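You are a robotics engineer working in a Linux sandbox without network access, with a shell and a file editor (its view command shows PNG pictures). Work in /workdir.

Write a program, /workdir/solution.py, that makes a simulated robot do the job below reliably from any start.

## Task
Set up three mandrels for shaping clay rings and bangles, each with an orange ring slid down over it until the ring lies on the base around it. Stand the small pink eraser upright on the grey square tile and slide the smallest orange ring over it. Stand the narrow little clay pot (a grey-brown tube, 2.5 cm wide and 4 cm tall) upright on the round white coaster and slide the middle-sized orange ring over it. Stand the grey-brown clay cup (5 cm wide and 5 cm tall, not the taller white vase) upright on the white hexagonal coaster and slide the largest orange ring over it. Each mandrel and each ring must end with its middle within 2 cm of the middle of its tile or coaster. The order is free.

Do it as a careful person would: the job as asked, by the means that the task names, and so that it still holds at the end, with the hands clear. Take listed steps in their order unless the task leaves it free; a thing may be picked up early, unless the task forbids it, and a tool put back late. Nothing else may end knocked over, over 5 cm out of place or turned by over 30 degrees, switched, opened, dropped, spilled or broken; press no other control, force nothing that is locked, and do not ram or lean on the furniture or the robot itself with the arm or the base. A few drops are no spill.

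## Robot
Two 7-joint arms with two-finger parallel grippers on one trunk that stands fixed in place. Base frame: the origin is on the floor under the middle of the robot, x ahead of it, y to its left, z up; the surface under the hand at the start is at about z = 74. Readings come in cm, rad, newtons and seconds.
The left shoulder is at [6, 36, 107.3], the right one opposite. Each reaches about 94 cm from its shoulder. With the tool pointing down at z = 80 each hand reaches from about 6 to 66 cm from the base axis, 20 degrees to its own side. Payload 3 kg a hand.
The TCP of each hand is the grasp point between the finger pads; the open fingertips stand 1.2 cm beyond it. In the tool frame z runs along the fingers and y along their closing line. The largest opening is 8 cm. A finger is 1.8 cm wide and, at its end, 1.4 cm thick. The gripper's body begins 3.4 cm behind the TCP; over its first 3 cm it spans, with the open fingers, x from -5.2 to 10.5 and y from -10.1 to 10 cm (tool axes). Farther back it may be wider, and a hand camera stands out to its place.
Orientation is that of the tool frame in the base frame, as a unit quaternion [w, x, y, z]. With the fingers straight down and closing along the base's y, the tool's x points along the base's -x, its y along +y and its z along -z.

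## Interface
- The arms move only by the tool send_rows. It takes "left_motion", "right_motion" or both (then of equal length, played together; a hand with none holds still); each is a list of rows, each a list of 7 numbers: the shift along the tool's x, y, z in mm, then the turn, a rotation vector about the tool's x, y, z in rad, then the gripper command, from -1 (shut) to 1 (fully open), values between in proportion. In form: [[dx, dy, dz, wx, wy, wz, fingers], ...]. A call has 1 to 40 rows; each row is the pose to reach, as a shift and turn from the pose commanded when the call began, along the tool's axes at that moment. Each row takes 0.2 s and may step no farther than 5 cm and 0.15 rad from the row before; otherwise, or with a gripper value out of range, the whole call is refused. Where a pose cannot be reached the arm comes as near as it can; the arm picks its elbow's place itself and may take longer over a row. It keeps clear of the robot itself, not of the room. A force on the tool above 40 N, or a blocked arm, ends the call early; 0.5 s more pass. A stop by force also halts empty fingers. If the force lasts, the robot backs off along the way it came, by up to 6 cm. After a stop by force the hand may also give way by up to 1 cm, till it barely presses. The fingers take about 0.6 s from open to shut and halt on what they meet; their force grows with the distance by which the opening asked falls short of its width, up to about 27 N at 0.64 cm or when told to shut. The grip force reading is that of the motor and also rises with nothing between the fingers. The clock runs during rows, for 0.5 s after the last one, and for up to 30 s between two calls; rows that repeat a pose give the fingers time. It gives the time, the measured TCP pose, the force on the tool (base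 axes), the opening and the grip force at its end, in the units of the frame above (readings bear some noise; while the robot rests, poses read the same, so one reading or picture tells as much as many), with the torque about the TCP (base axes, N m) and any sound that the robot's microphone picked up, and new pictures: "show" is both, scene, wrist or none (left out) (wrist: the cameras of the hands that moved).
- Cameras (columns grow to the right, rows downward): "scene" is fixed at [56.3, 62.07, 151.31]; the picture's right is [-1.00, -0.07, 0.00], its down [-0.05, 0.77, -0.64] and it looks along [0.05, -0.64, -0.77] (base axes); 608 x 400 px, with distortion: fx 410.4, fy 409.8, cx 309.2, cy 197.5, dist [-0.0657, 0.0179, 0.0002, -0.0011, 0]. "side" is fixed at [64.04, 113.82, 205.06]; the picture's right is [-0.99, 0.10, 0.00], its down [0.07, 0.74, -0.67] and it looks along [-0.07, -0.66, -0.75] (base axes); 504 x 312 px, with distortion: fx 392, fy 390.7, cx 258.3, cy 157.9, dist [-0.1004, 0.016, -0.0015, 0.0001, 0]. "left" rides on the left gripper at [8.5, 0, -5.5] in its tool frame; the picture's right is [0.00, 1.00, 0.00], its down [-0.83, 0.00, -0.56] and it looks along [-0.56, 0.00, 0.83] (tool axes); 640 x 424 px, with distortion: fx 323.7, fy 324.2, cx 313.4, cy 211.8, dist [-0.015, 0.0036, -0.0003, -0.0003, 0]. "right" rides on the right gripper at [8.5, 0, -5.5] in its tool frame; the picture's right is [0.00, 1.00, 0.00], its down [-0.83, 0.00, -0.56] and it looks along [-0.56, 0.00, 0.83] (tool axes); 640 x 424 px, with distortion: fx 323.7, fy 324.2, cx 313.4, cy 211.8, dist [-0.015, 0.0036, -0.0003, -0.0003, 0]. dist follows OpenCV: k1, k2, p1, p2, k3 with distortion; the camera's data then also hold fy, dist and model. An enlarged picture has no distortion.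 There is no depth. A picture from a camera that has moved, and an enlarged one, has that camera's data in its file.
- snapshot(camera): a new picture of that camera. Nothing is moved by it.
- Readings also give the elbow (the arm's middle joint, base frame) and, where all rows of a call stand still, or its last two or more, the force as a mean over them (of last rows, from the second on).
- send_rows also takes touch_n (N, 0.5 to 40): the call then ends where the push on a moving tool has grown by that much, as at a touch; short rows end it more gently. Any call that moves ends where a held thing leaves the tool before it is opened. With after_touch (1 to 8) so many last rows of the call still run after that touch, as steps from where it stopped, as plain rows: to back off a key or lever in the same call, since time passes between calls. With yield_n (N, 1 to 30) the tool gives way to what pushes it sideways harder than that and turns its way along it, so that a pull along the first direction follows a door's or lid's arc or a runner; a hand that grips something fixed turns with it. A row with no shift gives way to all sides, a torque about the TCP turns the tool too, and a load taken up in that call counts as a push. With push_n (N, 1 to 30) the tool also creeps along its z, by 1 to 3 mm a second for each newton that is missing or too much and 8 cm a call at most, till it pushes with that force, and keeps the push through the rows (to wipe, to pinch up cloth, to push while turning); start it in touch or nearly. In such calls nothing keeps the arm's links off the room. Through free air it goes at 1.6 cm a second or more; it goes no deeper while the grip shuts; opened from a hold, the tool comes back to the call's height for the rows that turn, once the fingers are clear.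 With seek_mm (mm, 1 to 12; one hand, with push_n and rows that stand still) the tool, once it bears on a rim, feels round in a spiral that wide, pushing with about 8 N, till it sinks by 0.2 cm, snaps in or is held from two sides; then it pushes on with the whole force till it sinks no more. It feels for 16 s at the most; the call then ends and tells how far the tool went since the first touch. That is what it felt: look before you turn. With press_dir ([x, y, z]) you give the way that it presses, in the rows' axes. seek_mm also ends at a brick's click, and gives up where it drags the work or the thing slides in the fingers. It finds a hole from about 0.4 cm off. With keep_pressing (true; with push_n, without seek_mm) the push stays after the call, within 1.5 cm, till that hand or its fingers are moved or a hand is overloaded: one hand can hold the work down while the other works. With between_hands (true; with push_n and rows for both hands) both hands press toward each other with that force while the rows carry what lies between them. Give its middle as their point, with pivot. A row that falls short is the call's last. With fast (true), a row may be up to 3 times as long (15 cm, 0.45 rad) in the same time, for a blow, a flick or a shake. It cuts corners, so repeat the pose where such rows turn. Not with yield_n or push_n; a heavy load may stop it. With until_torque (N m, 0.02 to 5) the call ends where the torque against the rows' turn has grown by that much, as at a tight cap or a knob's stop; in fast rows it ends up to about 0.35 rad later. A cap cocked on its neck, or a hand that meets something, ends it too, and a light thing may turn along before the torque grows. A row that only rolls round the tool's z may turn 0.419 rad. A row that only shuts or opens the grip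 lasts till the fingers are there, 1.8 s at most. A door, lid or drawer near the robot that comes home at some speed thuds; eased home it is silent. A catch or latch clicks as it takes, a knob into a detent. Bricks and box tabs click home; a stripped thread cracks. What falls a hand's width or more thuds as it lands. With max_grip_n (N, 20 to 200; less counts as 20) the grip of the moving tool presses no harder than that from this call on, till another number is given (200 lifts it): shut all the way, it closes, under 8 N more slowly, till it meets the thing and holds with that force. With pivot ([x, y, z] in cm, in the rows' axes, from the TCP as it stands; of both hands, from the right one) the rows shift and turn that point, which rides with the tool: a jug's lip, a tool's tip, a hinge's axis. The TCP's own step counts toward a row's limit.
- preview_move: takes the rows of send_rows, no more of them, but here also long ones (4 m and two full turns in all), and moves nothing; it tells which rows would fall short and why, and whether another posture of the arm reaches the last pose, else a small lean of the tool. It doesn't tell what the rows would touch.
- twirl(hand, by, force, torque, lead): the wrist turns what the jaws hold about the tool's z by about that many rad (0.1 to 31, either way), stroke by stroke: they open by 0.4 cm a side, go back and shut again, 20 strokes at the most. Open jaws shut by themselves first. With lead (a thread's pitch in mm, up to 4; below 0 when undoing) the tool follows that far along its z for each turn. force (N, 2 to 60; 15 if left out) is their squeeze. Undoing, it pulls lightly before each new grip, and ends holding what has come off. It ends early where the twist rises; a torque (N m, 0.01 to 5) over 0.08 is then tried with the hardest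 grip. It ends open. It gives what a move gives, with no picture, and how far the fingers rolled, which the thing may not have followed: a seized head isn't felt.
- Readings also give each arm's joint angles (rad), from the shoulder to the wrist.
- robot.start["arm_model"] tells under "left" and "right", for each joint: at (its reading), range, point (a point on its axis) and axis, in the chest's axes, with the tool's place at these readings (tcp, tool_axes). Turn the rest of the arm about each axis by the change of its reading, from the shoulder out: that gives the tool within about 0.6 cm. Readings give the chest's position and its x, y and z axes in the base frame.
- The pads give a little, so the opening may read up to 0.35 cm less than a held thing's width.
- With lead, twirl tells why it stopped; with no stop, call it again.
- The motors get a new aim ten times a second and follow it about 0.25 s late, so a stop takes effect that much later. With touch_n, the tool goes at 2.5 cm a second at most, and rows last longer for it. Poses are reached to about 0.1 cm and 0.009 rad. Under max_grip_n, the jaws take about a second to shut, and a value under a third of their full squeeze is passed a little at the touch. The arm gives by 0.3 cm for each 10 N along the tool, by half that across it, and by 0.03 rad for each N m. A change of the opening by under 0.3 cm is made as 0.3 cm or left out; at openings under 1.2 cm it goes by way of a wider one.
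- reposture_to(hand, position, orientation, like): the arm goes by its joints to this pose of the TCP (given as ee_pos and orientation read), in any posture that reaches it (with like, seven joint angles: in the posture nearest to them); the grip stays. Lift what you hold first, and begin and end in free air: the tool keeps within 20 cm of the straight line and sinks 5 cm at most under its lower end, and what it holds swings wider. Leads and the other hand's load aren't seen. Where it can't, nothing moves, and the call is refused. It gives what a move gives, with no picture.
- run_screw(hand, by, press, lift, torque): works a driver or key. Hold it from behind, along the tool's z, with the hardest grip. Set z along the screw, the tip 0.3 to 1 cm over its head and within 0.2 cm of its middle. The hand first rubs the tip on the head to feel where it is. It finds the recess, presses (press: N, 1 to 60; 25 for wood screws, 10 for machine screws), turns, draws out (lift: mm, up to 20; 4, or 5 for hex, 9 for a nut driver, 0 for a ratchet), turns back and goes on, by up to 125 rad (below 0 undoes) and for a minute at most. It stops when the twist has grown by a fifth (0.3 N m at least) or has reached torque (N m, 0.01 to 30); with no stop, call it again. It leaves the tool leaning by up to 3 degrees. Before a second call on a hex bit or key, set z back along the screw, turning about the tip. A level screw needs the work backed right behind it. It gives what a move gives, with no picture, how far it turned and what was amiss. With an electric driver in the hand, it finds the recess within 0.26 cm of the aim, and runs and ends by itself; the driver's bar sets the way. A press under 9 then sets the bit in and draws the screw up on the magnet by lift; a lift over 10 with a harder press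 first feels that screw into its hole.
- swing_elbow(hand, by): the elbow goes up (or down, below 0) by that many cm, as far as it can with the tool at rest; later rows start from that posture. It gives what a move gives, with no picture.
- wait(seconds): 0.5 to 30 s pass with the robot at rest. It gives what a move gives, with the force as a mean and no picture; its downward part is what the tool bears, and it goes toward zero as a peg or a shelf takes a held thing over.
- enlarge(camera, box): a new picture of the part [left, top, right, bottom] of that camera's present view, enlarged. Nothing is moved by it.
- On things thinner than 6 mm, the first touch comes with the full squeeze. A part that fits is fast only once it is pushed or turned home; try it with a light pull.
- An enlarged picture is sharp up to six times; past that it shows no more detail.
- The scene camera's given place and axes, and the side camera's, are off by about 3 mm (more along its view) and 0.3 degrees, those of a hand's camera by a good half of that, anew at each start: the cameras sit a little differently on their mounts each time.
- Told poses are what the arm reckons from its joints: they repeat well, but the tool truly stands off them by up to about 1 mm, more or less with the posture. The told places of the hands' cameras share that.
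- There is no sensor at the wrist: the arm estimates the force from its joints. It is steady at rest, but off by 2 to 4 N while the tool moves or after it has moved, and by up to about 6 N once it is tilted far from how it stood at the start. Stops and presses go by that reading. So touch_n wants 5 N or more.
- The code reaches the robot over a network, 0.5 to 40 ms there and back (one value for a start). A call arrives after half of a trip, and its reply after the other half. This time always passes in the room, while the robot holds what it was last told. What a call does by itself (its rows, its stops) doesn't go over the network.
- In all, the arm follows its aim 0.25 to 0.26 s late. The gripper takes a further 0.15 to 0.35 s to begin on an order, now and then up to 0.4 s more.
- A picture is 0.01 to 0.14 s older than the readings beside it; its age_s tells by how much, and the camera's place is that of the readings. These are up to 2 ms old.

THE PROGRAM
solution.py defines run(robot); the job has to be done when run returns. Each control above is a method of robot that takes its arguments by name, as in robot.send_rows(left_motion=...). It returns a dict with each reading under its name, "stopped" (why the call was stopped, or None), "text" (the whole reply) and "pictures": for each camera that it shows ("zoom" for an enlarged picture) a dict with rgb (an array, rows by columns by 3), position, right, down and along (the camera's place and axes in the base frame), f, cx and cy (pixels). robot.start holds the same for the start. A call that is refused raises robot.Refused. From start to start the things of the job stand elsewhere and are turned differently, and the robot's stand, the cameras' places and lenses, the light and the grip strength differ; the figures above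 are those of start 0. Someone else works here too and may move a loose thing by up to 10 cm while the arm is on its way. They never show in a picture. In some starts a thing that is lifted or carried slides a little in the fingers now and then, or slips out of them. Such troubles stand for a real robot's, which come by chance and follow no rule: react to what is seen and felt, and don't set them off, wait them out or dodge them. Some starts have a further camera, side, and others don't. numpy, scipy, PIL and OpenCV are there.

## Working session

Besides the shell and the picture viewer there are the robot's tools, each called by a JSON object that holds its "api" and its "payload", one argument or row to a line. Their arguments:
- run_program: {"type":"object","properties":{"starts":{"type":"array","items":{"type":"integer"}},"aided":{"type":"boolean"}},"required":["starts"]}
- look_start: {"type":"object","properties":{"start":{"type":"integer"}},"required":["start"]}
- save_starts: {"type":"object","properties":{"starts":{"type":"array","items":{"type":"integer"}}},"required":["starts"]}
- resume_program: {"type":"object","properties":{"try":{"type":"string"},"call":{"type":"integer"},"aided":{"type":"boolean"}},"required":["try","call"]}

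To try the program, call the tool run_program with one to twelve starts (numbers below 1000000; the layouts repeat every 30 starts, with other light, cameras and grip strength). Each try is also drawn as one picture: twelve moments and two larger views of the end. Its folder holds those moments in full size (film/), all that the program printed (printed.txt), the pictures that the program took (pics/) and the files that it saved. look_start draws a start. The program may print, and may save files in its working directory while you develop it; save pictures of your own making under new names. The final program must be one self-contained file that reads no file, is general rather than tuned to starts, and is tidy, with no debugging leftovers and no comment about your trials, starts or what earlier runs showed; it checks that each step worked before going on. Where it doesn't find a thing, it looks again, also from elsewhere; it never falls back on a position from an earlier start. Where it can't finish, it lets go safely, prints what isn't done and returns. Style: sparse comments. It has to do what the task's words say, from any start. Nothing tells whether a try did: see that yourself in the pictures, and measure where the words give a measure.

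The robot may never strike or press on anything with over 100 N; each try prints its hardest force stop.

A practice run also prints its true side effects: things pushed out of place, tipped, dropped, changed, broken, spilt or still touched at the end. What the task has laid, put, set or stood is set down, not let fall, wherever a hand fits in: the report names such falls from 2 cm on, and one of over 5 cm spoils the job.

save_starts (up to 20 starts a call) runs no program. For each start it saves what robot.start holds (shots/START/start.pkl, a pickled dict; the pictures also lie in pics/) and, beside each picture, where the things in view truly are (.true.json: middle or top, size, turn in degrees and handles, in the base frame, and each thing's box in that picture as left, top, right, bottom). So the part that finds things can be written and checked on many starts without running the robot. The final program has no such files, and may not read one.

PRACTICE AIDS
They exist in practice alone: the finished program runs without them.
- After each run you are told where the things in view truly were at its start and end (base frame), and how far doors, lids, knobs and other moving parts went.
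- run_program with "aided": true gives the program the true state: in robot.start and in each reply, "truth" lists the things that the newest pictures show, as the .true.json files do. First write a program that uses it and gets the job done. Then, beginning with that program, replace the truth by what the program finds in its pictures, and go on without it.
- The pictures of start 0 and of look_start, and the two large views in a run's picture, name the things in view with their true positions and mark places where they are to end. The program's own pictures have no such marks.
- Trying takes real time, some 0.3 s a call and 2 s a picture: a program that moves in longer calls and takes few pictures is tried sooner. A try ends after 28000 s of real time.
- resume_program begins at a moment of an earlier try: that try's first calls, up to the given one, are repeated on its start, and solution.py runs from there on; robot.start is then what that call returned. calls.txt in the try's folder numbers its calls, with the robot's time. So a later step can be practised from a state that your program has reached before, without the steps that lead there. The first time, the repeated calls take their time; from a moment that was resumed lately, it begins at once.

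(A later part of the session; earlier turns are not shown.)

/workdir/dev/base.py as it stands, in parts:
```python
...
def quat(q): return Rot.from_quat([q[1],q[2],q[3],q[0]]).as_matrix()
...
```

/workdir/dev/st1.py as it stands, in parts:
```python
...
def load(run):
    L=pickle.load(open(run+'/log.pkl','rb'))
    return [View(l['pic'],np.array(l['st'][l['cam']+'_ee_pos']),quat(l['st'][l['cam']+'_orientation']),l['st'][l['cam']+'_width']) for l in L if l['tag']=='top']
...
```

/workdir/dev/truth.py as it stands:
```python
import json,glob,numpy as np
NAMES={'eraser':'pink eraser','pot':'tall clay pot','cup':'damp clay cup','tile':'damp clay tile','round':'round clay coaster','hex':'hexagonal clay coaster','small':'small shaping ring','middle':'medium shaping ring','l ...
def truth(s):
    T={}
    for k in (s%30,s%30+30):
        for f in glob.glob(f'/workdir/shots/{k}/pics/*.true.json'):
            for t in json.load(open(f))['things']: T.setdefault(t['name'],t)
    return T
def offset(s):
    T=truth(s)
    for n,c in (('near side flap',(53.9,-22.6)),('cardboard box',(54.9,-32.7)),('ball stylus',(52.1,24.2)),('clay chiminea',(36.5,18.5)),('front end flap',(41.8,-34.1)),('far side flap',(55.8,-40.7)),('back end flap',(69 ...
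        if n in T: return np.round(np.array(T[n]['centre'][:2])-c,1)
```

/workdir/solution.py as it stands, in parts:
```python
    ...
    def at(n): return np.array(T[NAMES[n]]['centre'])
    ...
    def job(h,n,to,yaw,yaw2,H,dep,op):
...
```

View /workdir/dev/m1.png

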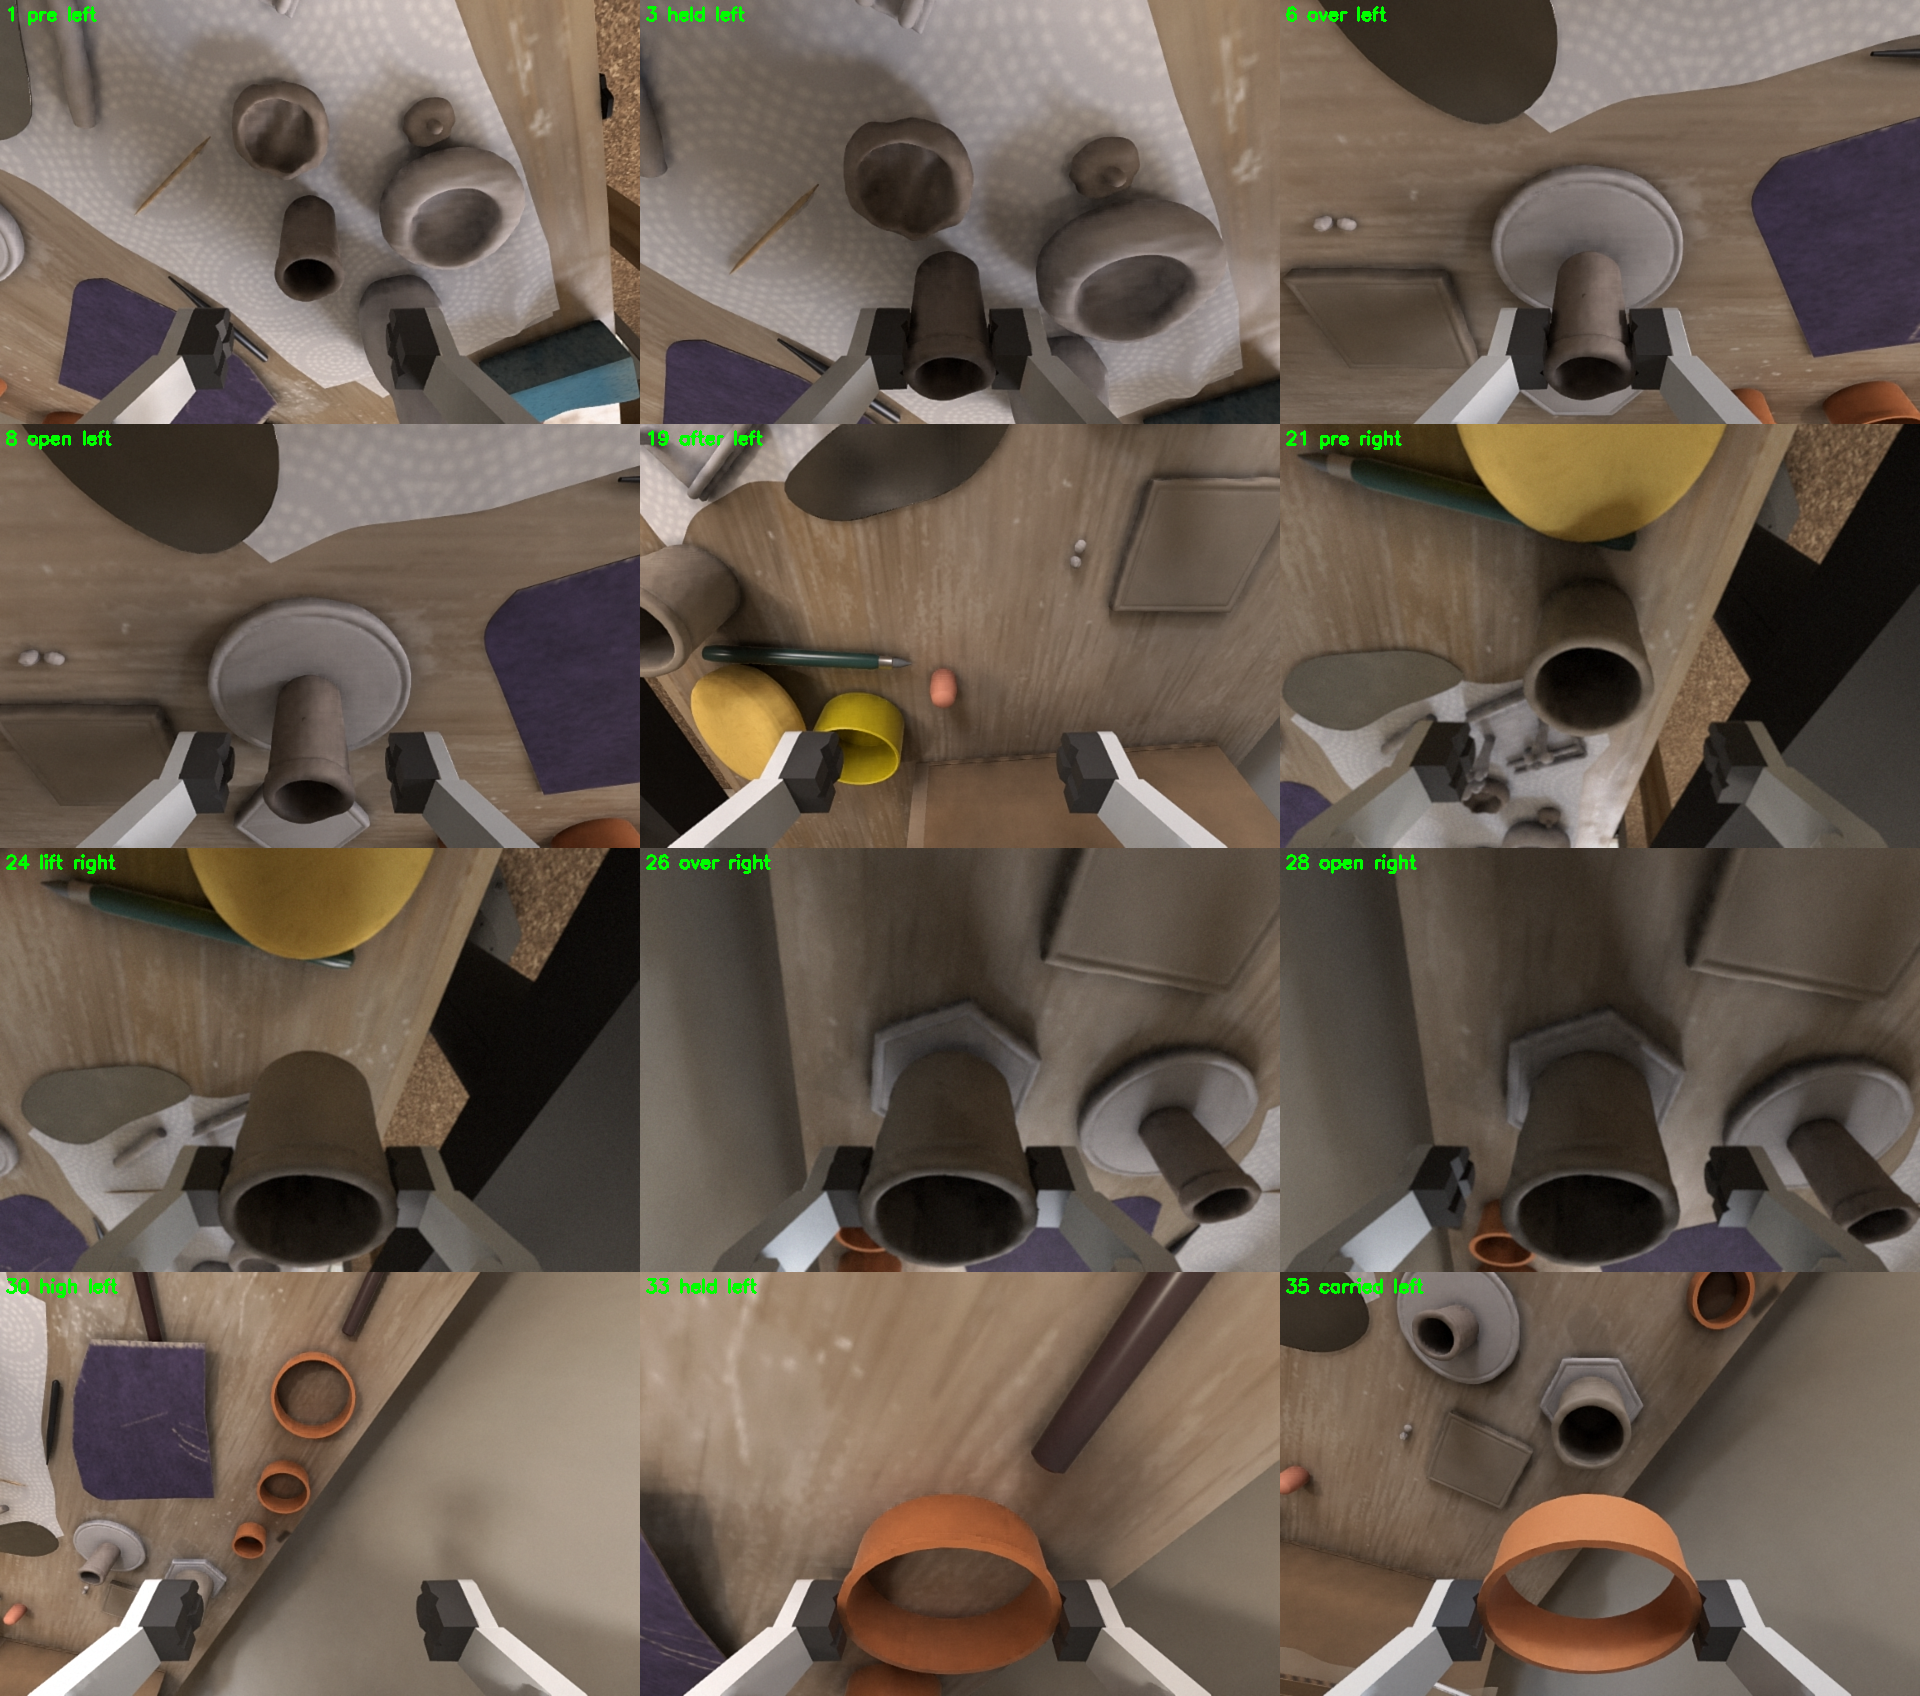

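```bash
cd /workdir; cp solution.py dev/probe_grip.py; python3 - <<'E'
import pickle,numpy as np
d=pickle.load(open('shots/1/start.pkl','rb'))
print([k for k in d]); 
m=d['arm_model']; print(type(m), list(m))
print(m['left']); print(m['right'])
print(d['chest position'],d['chest axes'])
print({k:(v if k!='rgb' else v.shape) for k,v in d['pictures']['left'].items()})
E
cat runs/007_start1/calls.txt | sed -n 1,6p | cut -c1-200
```

```text
['stopped', 'text', 't', 'left_ee_pos', 'left_orientation', 'left_force', 'left_torque', 'left_width', 'left_finger_force', 'left_joint angles', 'left_elbow', 'right_ee_pos', 'right_orientation', 'right_force', 'right_torque', 'right_width', 'right_finger_force', 'right_joint angles', 'right_elbow', 'chest position', 'chest axes', 'pictures', 'arm_model']
<class 'dict'> ['left', 'right']
{'at': [0.08988, -0.04992, 0.03246, 2.36649, 0.00175, 0.82414, 0.1213], 'range': [[-2.86234, 2.86234], [-1.72788, 1.72788], [-2.86234, 2.86234], [0.10472, 3.03687], [-2.86234, 2.86234], [-0.57596, 3.12414], [-3.64774, 2.07694]], 'point': [[6.0, 36.0, 0.0], [6.0, 36.0, 0.0], [4.43, 36.14, 31.56], [12.61, 35.14, 31.97], [46.16, 31.05, 11.97], [46.16, 31.05, 11.97], [54.91, 29.99, 1.28]], 'axis': [[0.0, 0.0, -1.0], [0.0897, 0.996, 0.0], [0.0496, -0.0045, -0.9988], [0.1219, 0.9925, 0.0016], [-0.7291, 0.0884, 0.6787], [0.1207, 0.9927, 0.0003], [-0.0007, -0.0003, 1.0]], 'slides': [False, False, False, False, False, False, False], 'tcp': [54.91, 29.99, -8.72], 'tool_axes': [[-1.0, -0.0003, -0.0007], [-0.0003, 1.0, 0.0003], [0.0007, 0.0003, -1.0]]}
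{'at': [0.148, 0.20857, 0.08447, 2.01795, -0.02217, 0.91577, 0.24452], 'range': [[-2.86234, 2.86234], [-1.72788, 1.72788], [-2.86234, 2.86234], [0.10472, 3.03687], [-2.86234, 2.86234], [-0.57596, 3.12414], [-3.64774, 2.07694]], 'point': [[6.0, -36.0, 0.0], [6.0, -36.0, 0.0], [12.47, -35.04, 30.92], [20.32, -33.16, 29.21], [54.8, -24.77, 12.37], [54.8, -24.77, 12.37], [63.34, -22.64, 1.67]], 'axis': [[0.0, 0.0, 1.0], [-0.1474, 0.9891, 0.0], [0.2048, 0.0305, 0.9783], [-0.2285, 0.9734, 0.0175], [0.7696, 0.1916, -0.6091], [-0.2417, 0.9704, -0.0002], [0.0001, -0.0001, -1.0]], 'slides': [False, False, False, False, False, False, False], 'tcp': [63.34, -22.64, -8.33], 'tool_axes': [[-1.0, 0.0005, -0.0001], [0.0005, 1.0, -0.0001], [0.0001, -0.0001, -1.0]]}
[0.01, 0.01, 107.29] [[1.0, -0.0002, 0.0], [0.0002, 1.0, 0.0], [0.0, 0.0, 1.0]]
{'position': array([ 46.35,  30.01, 104.02]), 'right': array([-8.0e-04,  1.0e+00,  1.8e-03]), 'down': array([ 8.269e-01, -2.000e-04,  5.623e-01]), 'along': array([ 0.5623,  0.0019, -0.8269]), 'f': 323.7, 'cx': 313.4, 'cy': 211.8, 'fy': 324.2, 'dist': array([-0.015 ,  0.0036, -0.0003, -0.0003,  0.    ]), 'model': 'radial', 'age_s': 0.052, 'rgb': (424, 640, 3)}
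1 2.4 s send_rows
2 3.5 s send_rows
3 6.2 s send_rows
4 6.2 s snapshot
5 8.0 s send_rows
6 8.0 s snapshot
```

```bash
mkdir -p /workdir/dev/src; cd /workdir; cat > dev/ik_test.py <<'E'
import sys,pickle,numpy as np; sys.path.insert(0,'dev')
from scipy.spatial.transform import Rotation as Rot
from base import quat
def fk(m,q):
    R=np.eye(3); t=np.zeros(3); P=[];A=[]
    for p,a,z,x in zip(m['point'],m['axis'],m['at'],q):
        p=np.array(p);a=np.array(a); P.append(R@p+t);A.append(R@a)
        Rj=Rot.from_rotvec(a*(x-z)).as_matrix(); t=R@(p-Rj@p)+t; R=R@Rj
    return R@m['tcp']+t,R@np.array(m['tool_axes']).T,np.array(P),np.array(A)
def follow(m,q,p1,R1,k=0,q0=None,W=np.ones(7)):
    p0,R0,_,_=fk(m,q); w=Rot.from_matrix(R1@R0.T).as_rotvec(); q=q.copy()
    n=max(2,int(np.linalg.norm(p1-p0)/1+np.linalg.norm(w)/.05))
    for s in list(np.linspace(0,1,n))+[1,1]:
        p,R,P,A=fk(m,q); e=np.r_[(p0+(p1-p0)*s-p),Rot.from_matrix(Rot.from_rotvec(w*s).as_matrix()@R0@R.T).as_rotvec()]
        J=np.vstack([np.cross(A,p-P).T,A.T]); Ji=W[:,None]*np.linalg.pinv(J*W)
        q+=Ji@e
        if k: q+=k*(np.eye(7)-Ji@J)@(q0-q)
    return q
np.set_printoptions(precision=2,suppress=True,linewidth=200)
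for run,s in (('006_start42',12),('007_start1',1)):
  M=pickle.load(open(f'shots/{s}/start.pkl','rb'))['arm_model']
  L=pickle.load(open(f'runs/{run}/log.pkl','rb'))
  for h in('left',):
    Q=[np.array(l['st'][h+'_joint angles']) for l in L if l['cam']==h]
    for a,b in zip(Q,Q[1:]):
        if abs(a-b).max()<.3: continue
        p1,R1,_,_=fk(M[h],b); print(b,follow(M[h],a,p1,R1)-b)
E
python3 dev/ik_test.py
```

```text
[ 0.06 -0.33  0.01  2.47  0.04  1.59  0.06] [-0. -0.  0. -0.  0.  0. -0.]
[ 0.28 -0.42 -0.25  2.8  -0.6   0.19 -2.57] [ 0.15 -0.01 -0.17 -0.02 -0.18  0.04  0.13]
[ 0.26 -0.3   0.11  2.66 -0.69  0.28 -2.15] [-0.01 -0.    0.01  0.    0.01 -0.   -0.01]
[ 0.29  0.22  0.36  2.67 -0.29  0.27  1.98] [ 0. -0. -0.  0.  0. -0. -0.]
[ 0.41  0.32  0.25  2.07 -0.12  0.76  0.73] [-0.08  0.01  0.08 -0.   -0.04  0.    0.03]
[ 0.02  0.37  0.32  1.92 -0.15  0.88 -1.02] [-0.07  0.01  0.08 -0.   -0.04  0.    0.03]
[ 0.5   0.57  0.4   1.95 -0.34  0.69 -0.45] [-0.  0.  0. -0. -0.  0.  0.]
[ 0.03  0.26  0.13  2.06 -0.05  0.83 -0.86] [-0.08  0.    0.08 -0.   -0.03  0.    0.02]
[ 0.05  0.58  0.1   2.06 -0.11  0.5  -0.81] [ 0. -0. -0.  0.  0. -0. -0.]
[ 0.36  0.56  0.23  1.69 -0.16  0.91 -0.38] [ 0.03 -0.   -0.04  0.    0.03 -0.   -0.02]
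```

```bash
cd /workdir/dev/src; cat > a_head.py <<'E'
"""Stand three mandrels on their bases and slide an orange ring down over each.

Lengths are in cm. A pose is [x, y, z, yaw, tilt] in the base frame, angles in degrees: the jaws
close along a level line, and a positive tilt raises the side that carries the hand camera.
"""
import itertools
from dataclasses import dataclass, field, replace

import cv2
import numpy as np
from scipy import ndimage, optimize
from scipy.spatial.transform import Rotation

TABLE = 74.0
BENCH_DEPTH = 44.0
WALL_GAP = 5.0
UP = np.array([0.0, 0.0, 1.0])
PAD = np.array([0.0, 0.0, 0.35])
HANDS = ('left', 'right')
SIDE = {'left': 1, 'right': -1}


@dataclass(frozen=True)
class Kind:
    label: str
    radius: float
    height: float
    bore: float = 0.0
    grip_depth: float = 0.0
    corners: int = 0


KINDS = {
    'eraser': Kind('pink eraser', 0.85, 2.4, grip_depth=0.85),
    'pot': Kind('clay pot', 1.25, 4.0, bore=0.9, grip_depth=1.1),
    'cup': Kind('clay cup', 2.5, 5.1, bore=2.05, grip_depth=1.3),
    'small': Kind('smallest ring', 1.7, 2.0, bore=1.42, grip_depth=0.5),
    'middle': Kind('middle-sized ring', 2.4, 2.0, bore=2.15, grip_depth=0.5),
    'large': Kind('largest ring', 3.2, 2.0, bore=2.95, grip_depth=0.25),
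    'tile': Kind('square tile', 4.85, 0.7, corners=4),
    'round': Kind('round coaster', 3.8, 0.7),
    'hex': Kind('hexagonal coaster', 3.85, 0.7, corners=6),
}
SETS = (('tile', 'eraser', 'small'), ('round', 'pot', 'middle'), ('hex', 'cup', 'large'))
BASES, MANDRELS, RINGS = zip(*SETS)


class Trouble(Exception):
    """A step went wrong in a way that looking and planning again may mend."""


@dataclass
class Thing:
    name: str
    centre: np.ndarray
    axis: np.ndarray = field(default_factory=UP.copy)
    turn: float = 0.0

    @property
    def kind(self):
        return KINDS[self.name]

    @property
    def upright(self):
        return self.axis[2] > 0.97

    @property
    def rise(self):
        """Height of the middle over the lowest point."""
        steep = min(abs(self.axis[2]), 1.0)
        return steep * self.kind.height / 2 + np.sqrt(1 - steep ** 2) * self.kind.radius

    @property
    def top(self):
        return self.centre[2] + self.rise

    @property
    def foot(self):
        return self.centre[2] - self.rise

    def apart(self, other):
        return np.linalg.norm(self.centre[:2] - other.centre[:2])

    def distance(self, points):
        offset = points - self.centre
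        along = offset @ self.axis
        across = np.sqrt(np.maximum((offset ** 2).sum(-1) - along ** 2, 0))
        out, over = across - self.kind.radius, abs(along) - self.kind.height / 2
        return np.hypot(np.maximum(out, 0), np.maximum(over, 0)) + np.minimum(np.maximum(out, over), 0)

    def circle(self, radius, level, count):
        """Points round the axis at a level over the foot, and the unit vectors out to them."""
        first = unit(np.cross([0, 1, 0] if abs(self.axis[2]) > 0.5 else UP, self.axis))
        angle = self.turn + np.arange(count)[:, None] * 2 * np.pi / count
        out = np.cos(angle) * first + np.sin(angle) * np.cross(self.axis, first)
        return self.centre + self.axis * (level - self.kind.height / 2) + radius * out, out

    def carried(self, origin, axes):
        return replace(self, centre=origin + axes @ self.centre, axis=axes @ self.axis)

    def relative(self, origin, axes):
        return replace(self, centre=(self.centre - origin) @ axes, axis=self.axis @ axes)


def standing(name, spot, floor=TABLE, turn=0.0):
    return Thing(name, np.array([spot[0], spot[1], floor + KINDS[name].height / 2]), turn=turn)


def unit(vector):
    return vector / (np.linalg.norm(vector, axis=-1, keepdims=True) + 1e-9)


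def camera_side(yaw):
    yaw = np.radians(yaw)
    return np.stack([-np.cos(yaw), -np.sin(yaw), np.zeros_like(yaw)], -1)


def tool_axes(poses):
    side, tilt = camera_side(poses[..., 3]), np.radians(poses[..., 4:])
    x, z = side * np.cos(tilt) + UP * np.sin(tilt), side * np.sin(tilt) - UP * np.cos(tilt)
    return np.stack([x, np.cross(z, x), z], -1)


def to_base(poses, points):
    return poses[..., None, :3] + points @ np.swapaxes(tool_axes(poses), -1, -2)


def shifted(poses, shift):
    poses = poses + np.zeros(np.shape(shift)[:-1] + (5,))
    poses[..., :3] += shift
    return poses


def between(first, last, count):
    return np.linspace(*np.broadcast_arrays(first, last), count, axis=-2)


def grid(*axes):
    return np.array(list(itertools.product(*axes)), float)


E
cat > b_view.py <<'E'
class View:
    """An undistorted picture, its camera, and a mask that leaves out the fingers."""

    def __init__(self, picture, shift=0.0):
        self.lens = np.array([[picture['f'], 0, picture['cx']],
                              [0, picture.get('fy', picture['f']), picture['cy']], [0, 0, 1]])
        self.rgb = cv2.undistort(picture['rgb'], self.lens, np.array(picture.get('dist', [0.0] * 5)))
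        self.eye = picture['position'] + shift
        self.matrix = self.lens @ np.array([picture['right'], picture['down'], picture['along']])
        self.free = np.pad(np.ones(np.subtract(self.rgb.shape[:2], 6), np.uint8), 3)
        self.log = np.log(self.rgb.astype(np.float32) + 10)

    def project(self, points):
        image = (points - self.eye) @ self.matrix.T
        return image[..., :2] / np.maximum(image[..., 2:], 1e-3)

    def plane(self, z):
        """Homography from (x, y) at this height to the picture."""
        return np.column_stack([self.matrix[:, :2], self.matrix @ (z * UP - self.eye)])

    def hide(self, points):
        cv2.fillConvexPoly(self.free, cv2.convexHull(self.project(points).astype(np.int32)), 0)

    def hide_fingers(self, origin, axes, width):
        sections = ((1.4, -0.15, 1.6), (-0.7, -0.15, 1.7), (-2.3, 0.7, 2.9), (-3.6, 0.7, 2.9))
        for side, pair in itertools.product((-1, 1), zip(sections, sections[1:])):
            corners = [[x, side * (width / 2 + y), z] for z, *span in pair for y in span for x in (-1.15, 1.15)]
            self.hide(origin + np.array(corners) @ axes.T)
        return self

    def from_above(self, image, z, corner, shape, cell):
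        """An image of this view laid out on a level plane, rows along x and columns along y."""
        cells = np.array([[0, cell, corner[0]], [cell, 0, corner[1]], [0, 0, 1]])
        return cv2.warpPerspective(image, self.plane(z) @ cells, (int(shape[1]), int(shape[0])),
                                   flags=cv2.INTER_LINEAR | cv2.WARP_INVERSE_MAP)


def far_edge(views):
    """The x where the warm wood of the bench gives way to the grey wall."""
    corner, shape, cell = (45.0, -40.0), (325, 450), 0.2
    steps, seen = 0.0, 75.0
    for view in views:
        warmth = view.from_above(view.log[..., 0] - view.log[..., 2], TABLE, corner, shape, cell)
        warmth = ndimage.gaussian_filter(warmth, (0.8, 7))
        free = ndimage.binary_erosion(view.from_above(view.free, TABLE, corner, shape, cell), iterations=5)[2:-2]
        steps = steps + (np.clip(warmth[:-4] - warmth[4:], -0.06, 0.06) * free).sum(1)
        seen = seen + free.sum(1)
    return corner[0] + (np.argmax(steps / seen) + 3.5) * cell


class Stereo:
    """Heights of the surfaces in overlapping views, by a sweep of level planes at half size."""
    HALF = np.array([[0.5, 0, -0.25], [0, 0.5, -0.25], [0, 0, 1]])

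    def __init__(self, views):
        self.views = views
        self.textures = [self.texture(view) for view in views]
        self.heights = [self.sweep(index) for index in range(len(views))]

    @staticmethod
    def texture(view):
        image = cv2.GaussianBlur(cv2.resize(view.log, None, fx=0.5, fy=0.5, interpolation=cv2.INTER_AREA), (0, 0), 0.6)
        free = cv2.erode(view.free, np.ones((3, 3)))[::2, ::2].astype(np.float32)

        def around(values):
            return cv2.GaussianBlur(values * free, (0, 0), 2.5) / (cv2.GaussianBlur(free, (0, 0), 2.5) + 1e-3)

        detail = image.mean(-1) - around(image.mean(-1))
        warmth = image[..., 0] - image[..., 2]
        return np.dstack([detail * free / np.sqrt(around(detail ** 2) + 0.012 ** 2), warmth - np.median(warmth), free])

    def sweep(self, index):
        view, own = self.views[index], self.textures[index]
        over = view.eye[2] - TABLE
        levels = view.eye[2] - 1 / np.linspace(1 / (over + 1), 1 / (over - 20), 90)
        near = np.argsort([np.linalg.norm(other.eye - view.eye) for other in self.views])[1:6]
        costs = []
        for z in levels:
            back = np.linalg.inv(self.HALF @ view.plane(z))
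            best = second = np.full(own.shape[:2], 0.75, np.float32)
            for other in near:
                warped = cv2.warpPerspective(self.textures[other], self.HALF @ self.views[other].plane(z) @ back,
                                             own.shape[1::-1], flags=cv2.INTER_LINEAR | cv2.WARP_INVERSE_MAP)
                error = cv2.absdiff(warped, own)
                cost = np.minimum(error[..., 0], 1.5) * 0.8 + np.minimum(error[..., 1] * 1.5, 0.4)
                cost = cv2.blur(np.where(warped[..., 2] * own[..., 2] > 0.99, cost, np.float32(0.75)), (5, 5))
                best, second = np.minimum(best, cost), np.minimum(second, np.maximum(best, cost))
            costs.append((best + second) / 2)
        costs = np.stack(costs, -1)
        choice = self.smoothed(costs).argmin(-1)
        return np.where(np.take_along_axis(costs, choice[..., None], -1)[..., 0] < 0.62, levels[choice], np.nan)

    @staticmethod
    def smoothed(costs, step=0.08, jump=1.2):
        """Semi-global matching along the four picture directions."""
        total = np.zeros_like(costs)
        for axis, way in itertools.product((0, 1), (1, -1)):
            run = np.zeros_like(np.moveaxis(costs, axis, 0)[0])
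            for line, sums in zip(np.moveaxis(costs, axis, 0)[::way], np.moveaxis(total, axis, 0)[::way]):
                run -= run.min(-1, keepdims=True)
                best = np.minimum(run, jump)
                best[:, 1:] = np.minimum(best[:, 1:], run[:, :-1] + step)
                best[:, :-1] = np.minimum(best[:, :-1], run[:, 1:] + step)
                run = line + best
                sums += run
        return total

    def votes(self, points):
        """How many views see a surface at each point, and how many see through it."""
        agree = through = 0
        for view, heights in zip(self.views, self.heights):
            column, row = np.clip(np.rint(view.project(points) / 2 - 0.25), 0, np.subtract(heights.shape[::-1], 1)).astype(int).T
            above = points[:, 2] - heights[row, column]
            agree, through = agree + (abs(above) < 0.7), through + (above > 1.5)
        return agree, through

    def points(self):
        found = []
        for view, heights in zip(self.views, self.heights):
            row, column = np.nonzero(np.isfinite(heights))
            rays = np.column_stack([column * 2 + 0.5, row * 2 + 0.5, np.ones(len(row))]) @ np.linalg.inv(view.matrix).T
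            points = view.eye + rays * ((heights[row, column] - view.eye[2]) / rays[:, 2])[:, None]
            agree, through = self.votes(points)
            found.append(points[(agree > 2) & (through < 0.7 * agree) | (agree == 2) & (through == 0) & (points[:, 2] > TABLE + 10)])
        return np.vstack(found)


E
cat > c_room.py <<'E'
class Room:
    """Distance fields to the clutter, the wall and the things of the job."""
    CELL = 0.5
    SHAPE = (128, 256, 60)

    def __init__(self, edge, stereo, points, things):
        self.edge = edge
        self.corner = np.array([edge - 56, -64, TABLE])
        self.cells = self.corner + self.CELL * np.moveaxis(np.indices(self.SHAPE, np.float32), 0, -1)
        for thing in things:
            if thing.name not in BASES:
                points = points[thing.distance(points) > 0.9]
        points = points[(points[:, 0] > edge - BENCH_DEPTH - 1) & (points[:, 0] < edge + WALL_GAP - 1)]
        count = np.zeros(self.SHAPE, np.float32)
        np.add.at(count, self.index(points), 1)
        surface = (count > 0) & (ndimage.uniform_filter(count, 3) > 0.5)
        self.flat = ndimage.minimum_filter(count[..., :2].sum(-1) > 4 * count[..., 2:].sum(-1), 3)
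        surface[..., :3] = False
        solid = np.maximum.accumulate(surface[..., ::-1], -1)[..., ::-1]
        hidden = solid & ~surface
        agree, through = stereo.votes(self.cells[hidden])
        solid[hidden] = through < 2 + agree
        solid = ndimage.binary_opening(solid, np.ones((2, 2, 2))) | surface
        self.clutter = (ndimage.distance_transform_edt(~solid) * self.CELL).astype(np.float32)
        self.field = self.clutter

    def index(self, points):
        cells = np.rint((points - self.corner) / self.CELL).astype(np.int32)
        return tuple(np.clip(cells[..., axis], 0, size - 1) for axis, size in enumerate(self.SHAPE))

    def furnish(self, things):
        self.field = self.clutter.copy()
        for thing in things:
            near = tuple(slice(max(middle - 26, 0), middle + 26) for middle in self.index(thing.centre))
            lenience = 0.6 if thing.name in BASES else 0.0
            self.field[near] = np.minimum(self.field[near], thing.distance(self.cells[near]) + lenience)

    def gap(self, points):
        cells = np.moveaxis((points - self.corner) / self.CELL, -1, 0)
        gap = ndimage.map_coordinates(self.field, cells, order=1, mode='nearest')
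        return np.minimum(gap, self.to_wall(points))

    def to_wall(self, points):
        return self.edge + WALL_GAP - 0.3 - points[..., 0]

    def floor(self, reach):
        """For each column, the height from which up all is at least this far from anything."""
        blocked = self.field < reach
        top = self.SHAPE[2] - blocked[..., ::-1].argmax(-1)
        return TABLE + np.maximum(blocked.any(-1) * top * self.CELL, reach)


E
cd /workdir; cat > dev/build.py <<'E'
import glob
src=''.join(open(f).read() for f in sorted(glob.glob('/workdir/dev/src/*.py')))
open('/workdir/dev/core.py','w').write(src.rstrip()+'\n')
E
cat > dev/off.py <<'E'
import sys,os,pickle,time; sys.path.insert(0,'/workdir/dev')
import build
from core import *
import core
from truth import truth,offset,NAMES
from base import quat
np.set_printoptions(precision=2,suppress=True,linewidth=200)
def mkview(l):
    st=l['st'];h=l['cam']
    return View(l['pic']).hide_fingers(np.array(st[h+'_ee_pos']),quat(st[h+'_orientation']),st[h+'_width'])
def true_things(s):
    T=truth(s); return {n:standing(n,T[N]['centre'],turn=np.radians(T[N]['yaw'])) for n,N in NAMES.items()}
def stereo_of(V,key):
    f=f'/workdir/dev/cache/{key}.pkl'
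    if os.path.exists(f):
        S=Stereo.__new__(Stereo); S.views=V; S.heights=[h.astype(np.float32) for h in pickle.load(open(f,'rb'))]
    else:
        S=Stereo(V); pickle.dump([h.astype(np.float32) for h in S.heights],open(f,'wb'))
    return S
def show_room(R,things,s):
    solid=R.clutter==0
    H=np.where(solid.any(-1),(60-solid[...,::-1].argmax(-1))*.5,0)
    im=cv2.applyColorMap(np.clip(H*12+20,0,255).astype(np.uint8),cv2.COLORMAP_TURBO); im[H==0]=0; im[(H==0)&R.flat]=70
    im=cv2.resize(im,None,fx=3,fy=3,interpolation=cv2.INTER_NEAREST)
    px=lambda p:(int((p[1]-R.corner[1])*6+1),int((p[0]-R.corner[0])*6+1))
    for t in things.values(): cv2.circle(im,px(t.centre),int(t.kind.radius*6),(255,255,255),1)
    o=offset(s); a=np.array([.994,.11]);b=np.array([-.11,.994]);p=np.array([54.1,-26.1])+o
    cv2.polylines(im,[np.array([px(p+a*i*12+b*j*6.7) for i,j in((-1,0),(-1,1),(1,1),(1,0))])],True,(0,0,0),1)
    cv2.putText(im,str(s),(5,20),0,.7,(255,255,255),2); return im
E
mkdir -p dev/cache; cat > dev/t_room.py <<'E'
from off import *
ims=[];cuts=[]
for s in [42,59,37,38,43,30,55,39]:
    L=pickle.load(open(f'runs/006_start{s}/log.pkl','rb'))
    V=[mkview(l) for l in L if l['tag']=='top']
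    E0=far_edge([mkview(l) for l in L if l['tag']=='start' and l['cam'] in HANDS]); E=far_edge(V)
    t=time.time(); S=stereo_of(V,s); t1=time.time(); P=S.points(); t2=time.time(); T=true_things(s); R=Room(E,S,P,T.values())
    print(s,round(E0-70-offset(s)[0],2),round(E-70-offset(s)[0],2),len(P),t1-t,t2-t1,time.time()-t2)
    ims.append(show_room(R,T,s))
    cuts.append(np.hstack([cv2.resize(((R.clutter[R.index(np.array([x+offset(s)[0],0,0.]))[0],30:158]==0).T[::-1][15:]*200+30).astype(np.uint8),None,fx=3,fy=3,interpolation=0) for x in(45,52,58,64)]))
cv2.imwrite('dev/m1.png',np.vstack([np.hstack(ims[i:i+2]) for i in range(0,len(ims),2)]))
cv2.imwrite('dev/m2.png',np.vstack(cuts))
E
python3 dev/t_room.py
```

```text
42 0.1 0.3 700695 12.781434535980225 0.6775572299957275 0.7655725479125977
59 -0.1 0.5 709908 12.46755838394165 0.6403872966766357 0.5707461833953857
37 -0.1 0.1 641334 11.538967847824097 0.6061201095581055 0.5992591381072998
38 0.3 0.5 702217 12.394161939620972 0.6819775104522705 0.611342191696167
43 -0.1 0.5 711352 12.203078269958496 0.6631970405578613 0.6309552192687988
30 -0.3 0.1 689631 11.981797456741333 0.6391639709472656 0.5864198207855225
55 0.1 0.3 709989 11.952399015426636 0.6910743713378906 0.665928840637207
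39 0.1 0.3 662263 12.45028042793274 0.6323821544647217 0.6259250640869141
```

View /workdir/dev/m1.png

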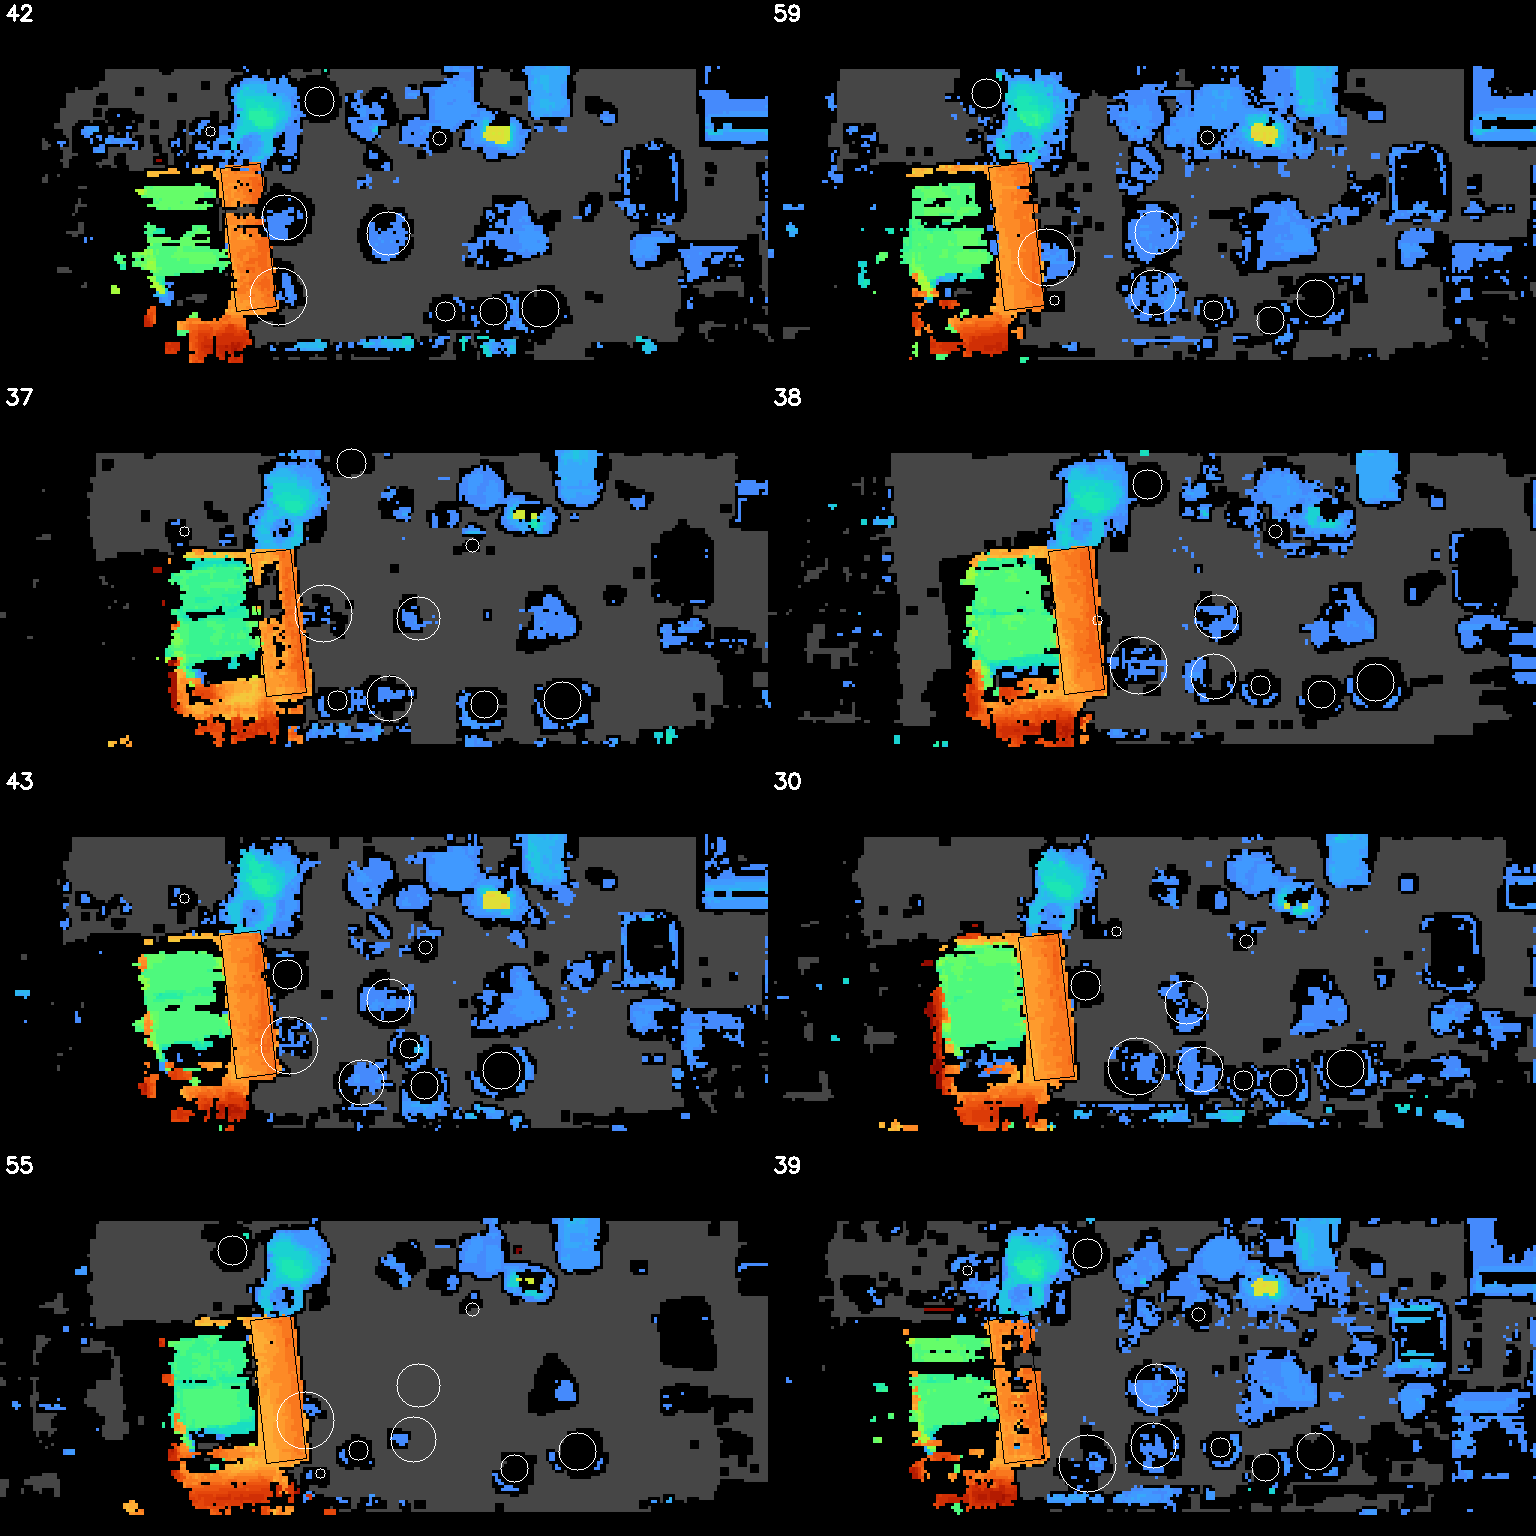

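View /workdir/dev/m2.png

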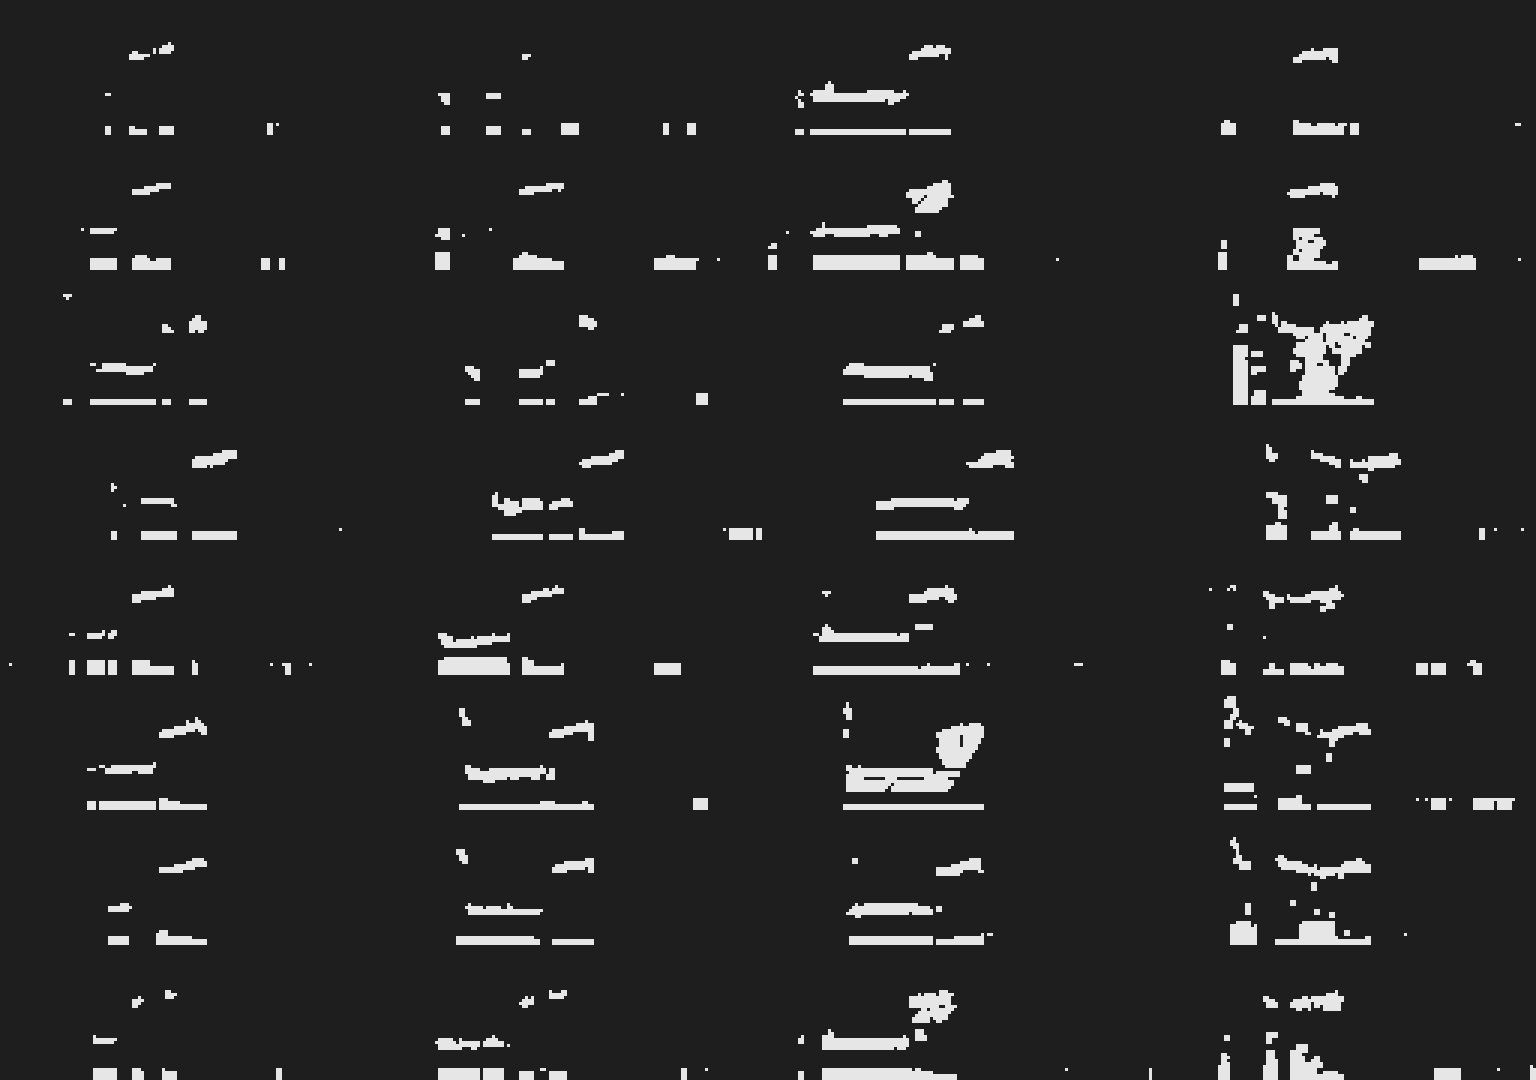

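```bash
cd /workdir; cat > dev/t_depth.py <<'E'
from off import *
s=int(sys.argv[1])
L=pickle.load(open(f'runs/006_start{s}/log.pkl','rb'))
V=[mkview(l) for l in L if l['tag']=='top']; S=stereo_of(V,s)
ims=[]
for v,z in list(zip(V,S.heights))[:12]:
    im=cv2.applyColorMap(np.clip((np.nan_to_num(z)-73)*12,0,255).astype(np.uint8),cv2.COLORMAP_TURBO); im[np.isnan(z)]=0
    ims.append(np.hstack([cv2.resize(v.rgb*v.free[...,None],(320,212))[:,:,::-1],im]))
cv2.imwrite('dev/m1.png',np.vstack([np.hstack(ims[i:i+3]) for i in range(0,len(ims),3)]))
E
python3 dev/t_depth.py 38
```

```text
(no output)
```

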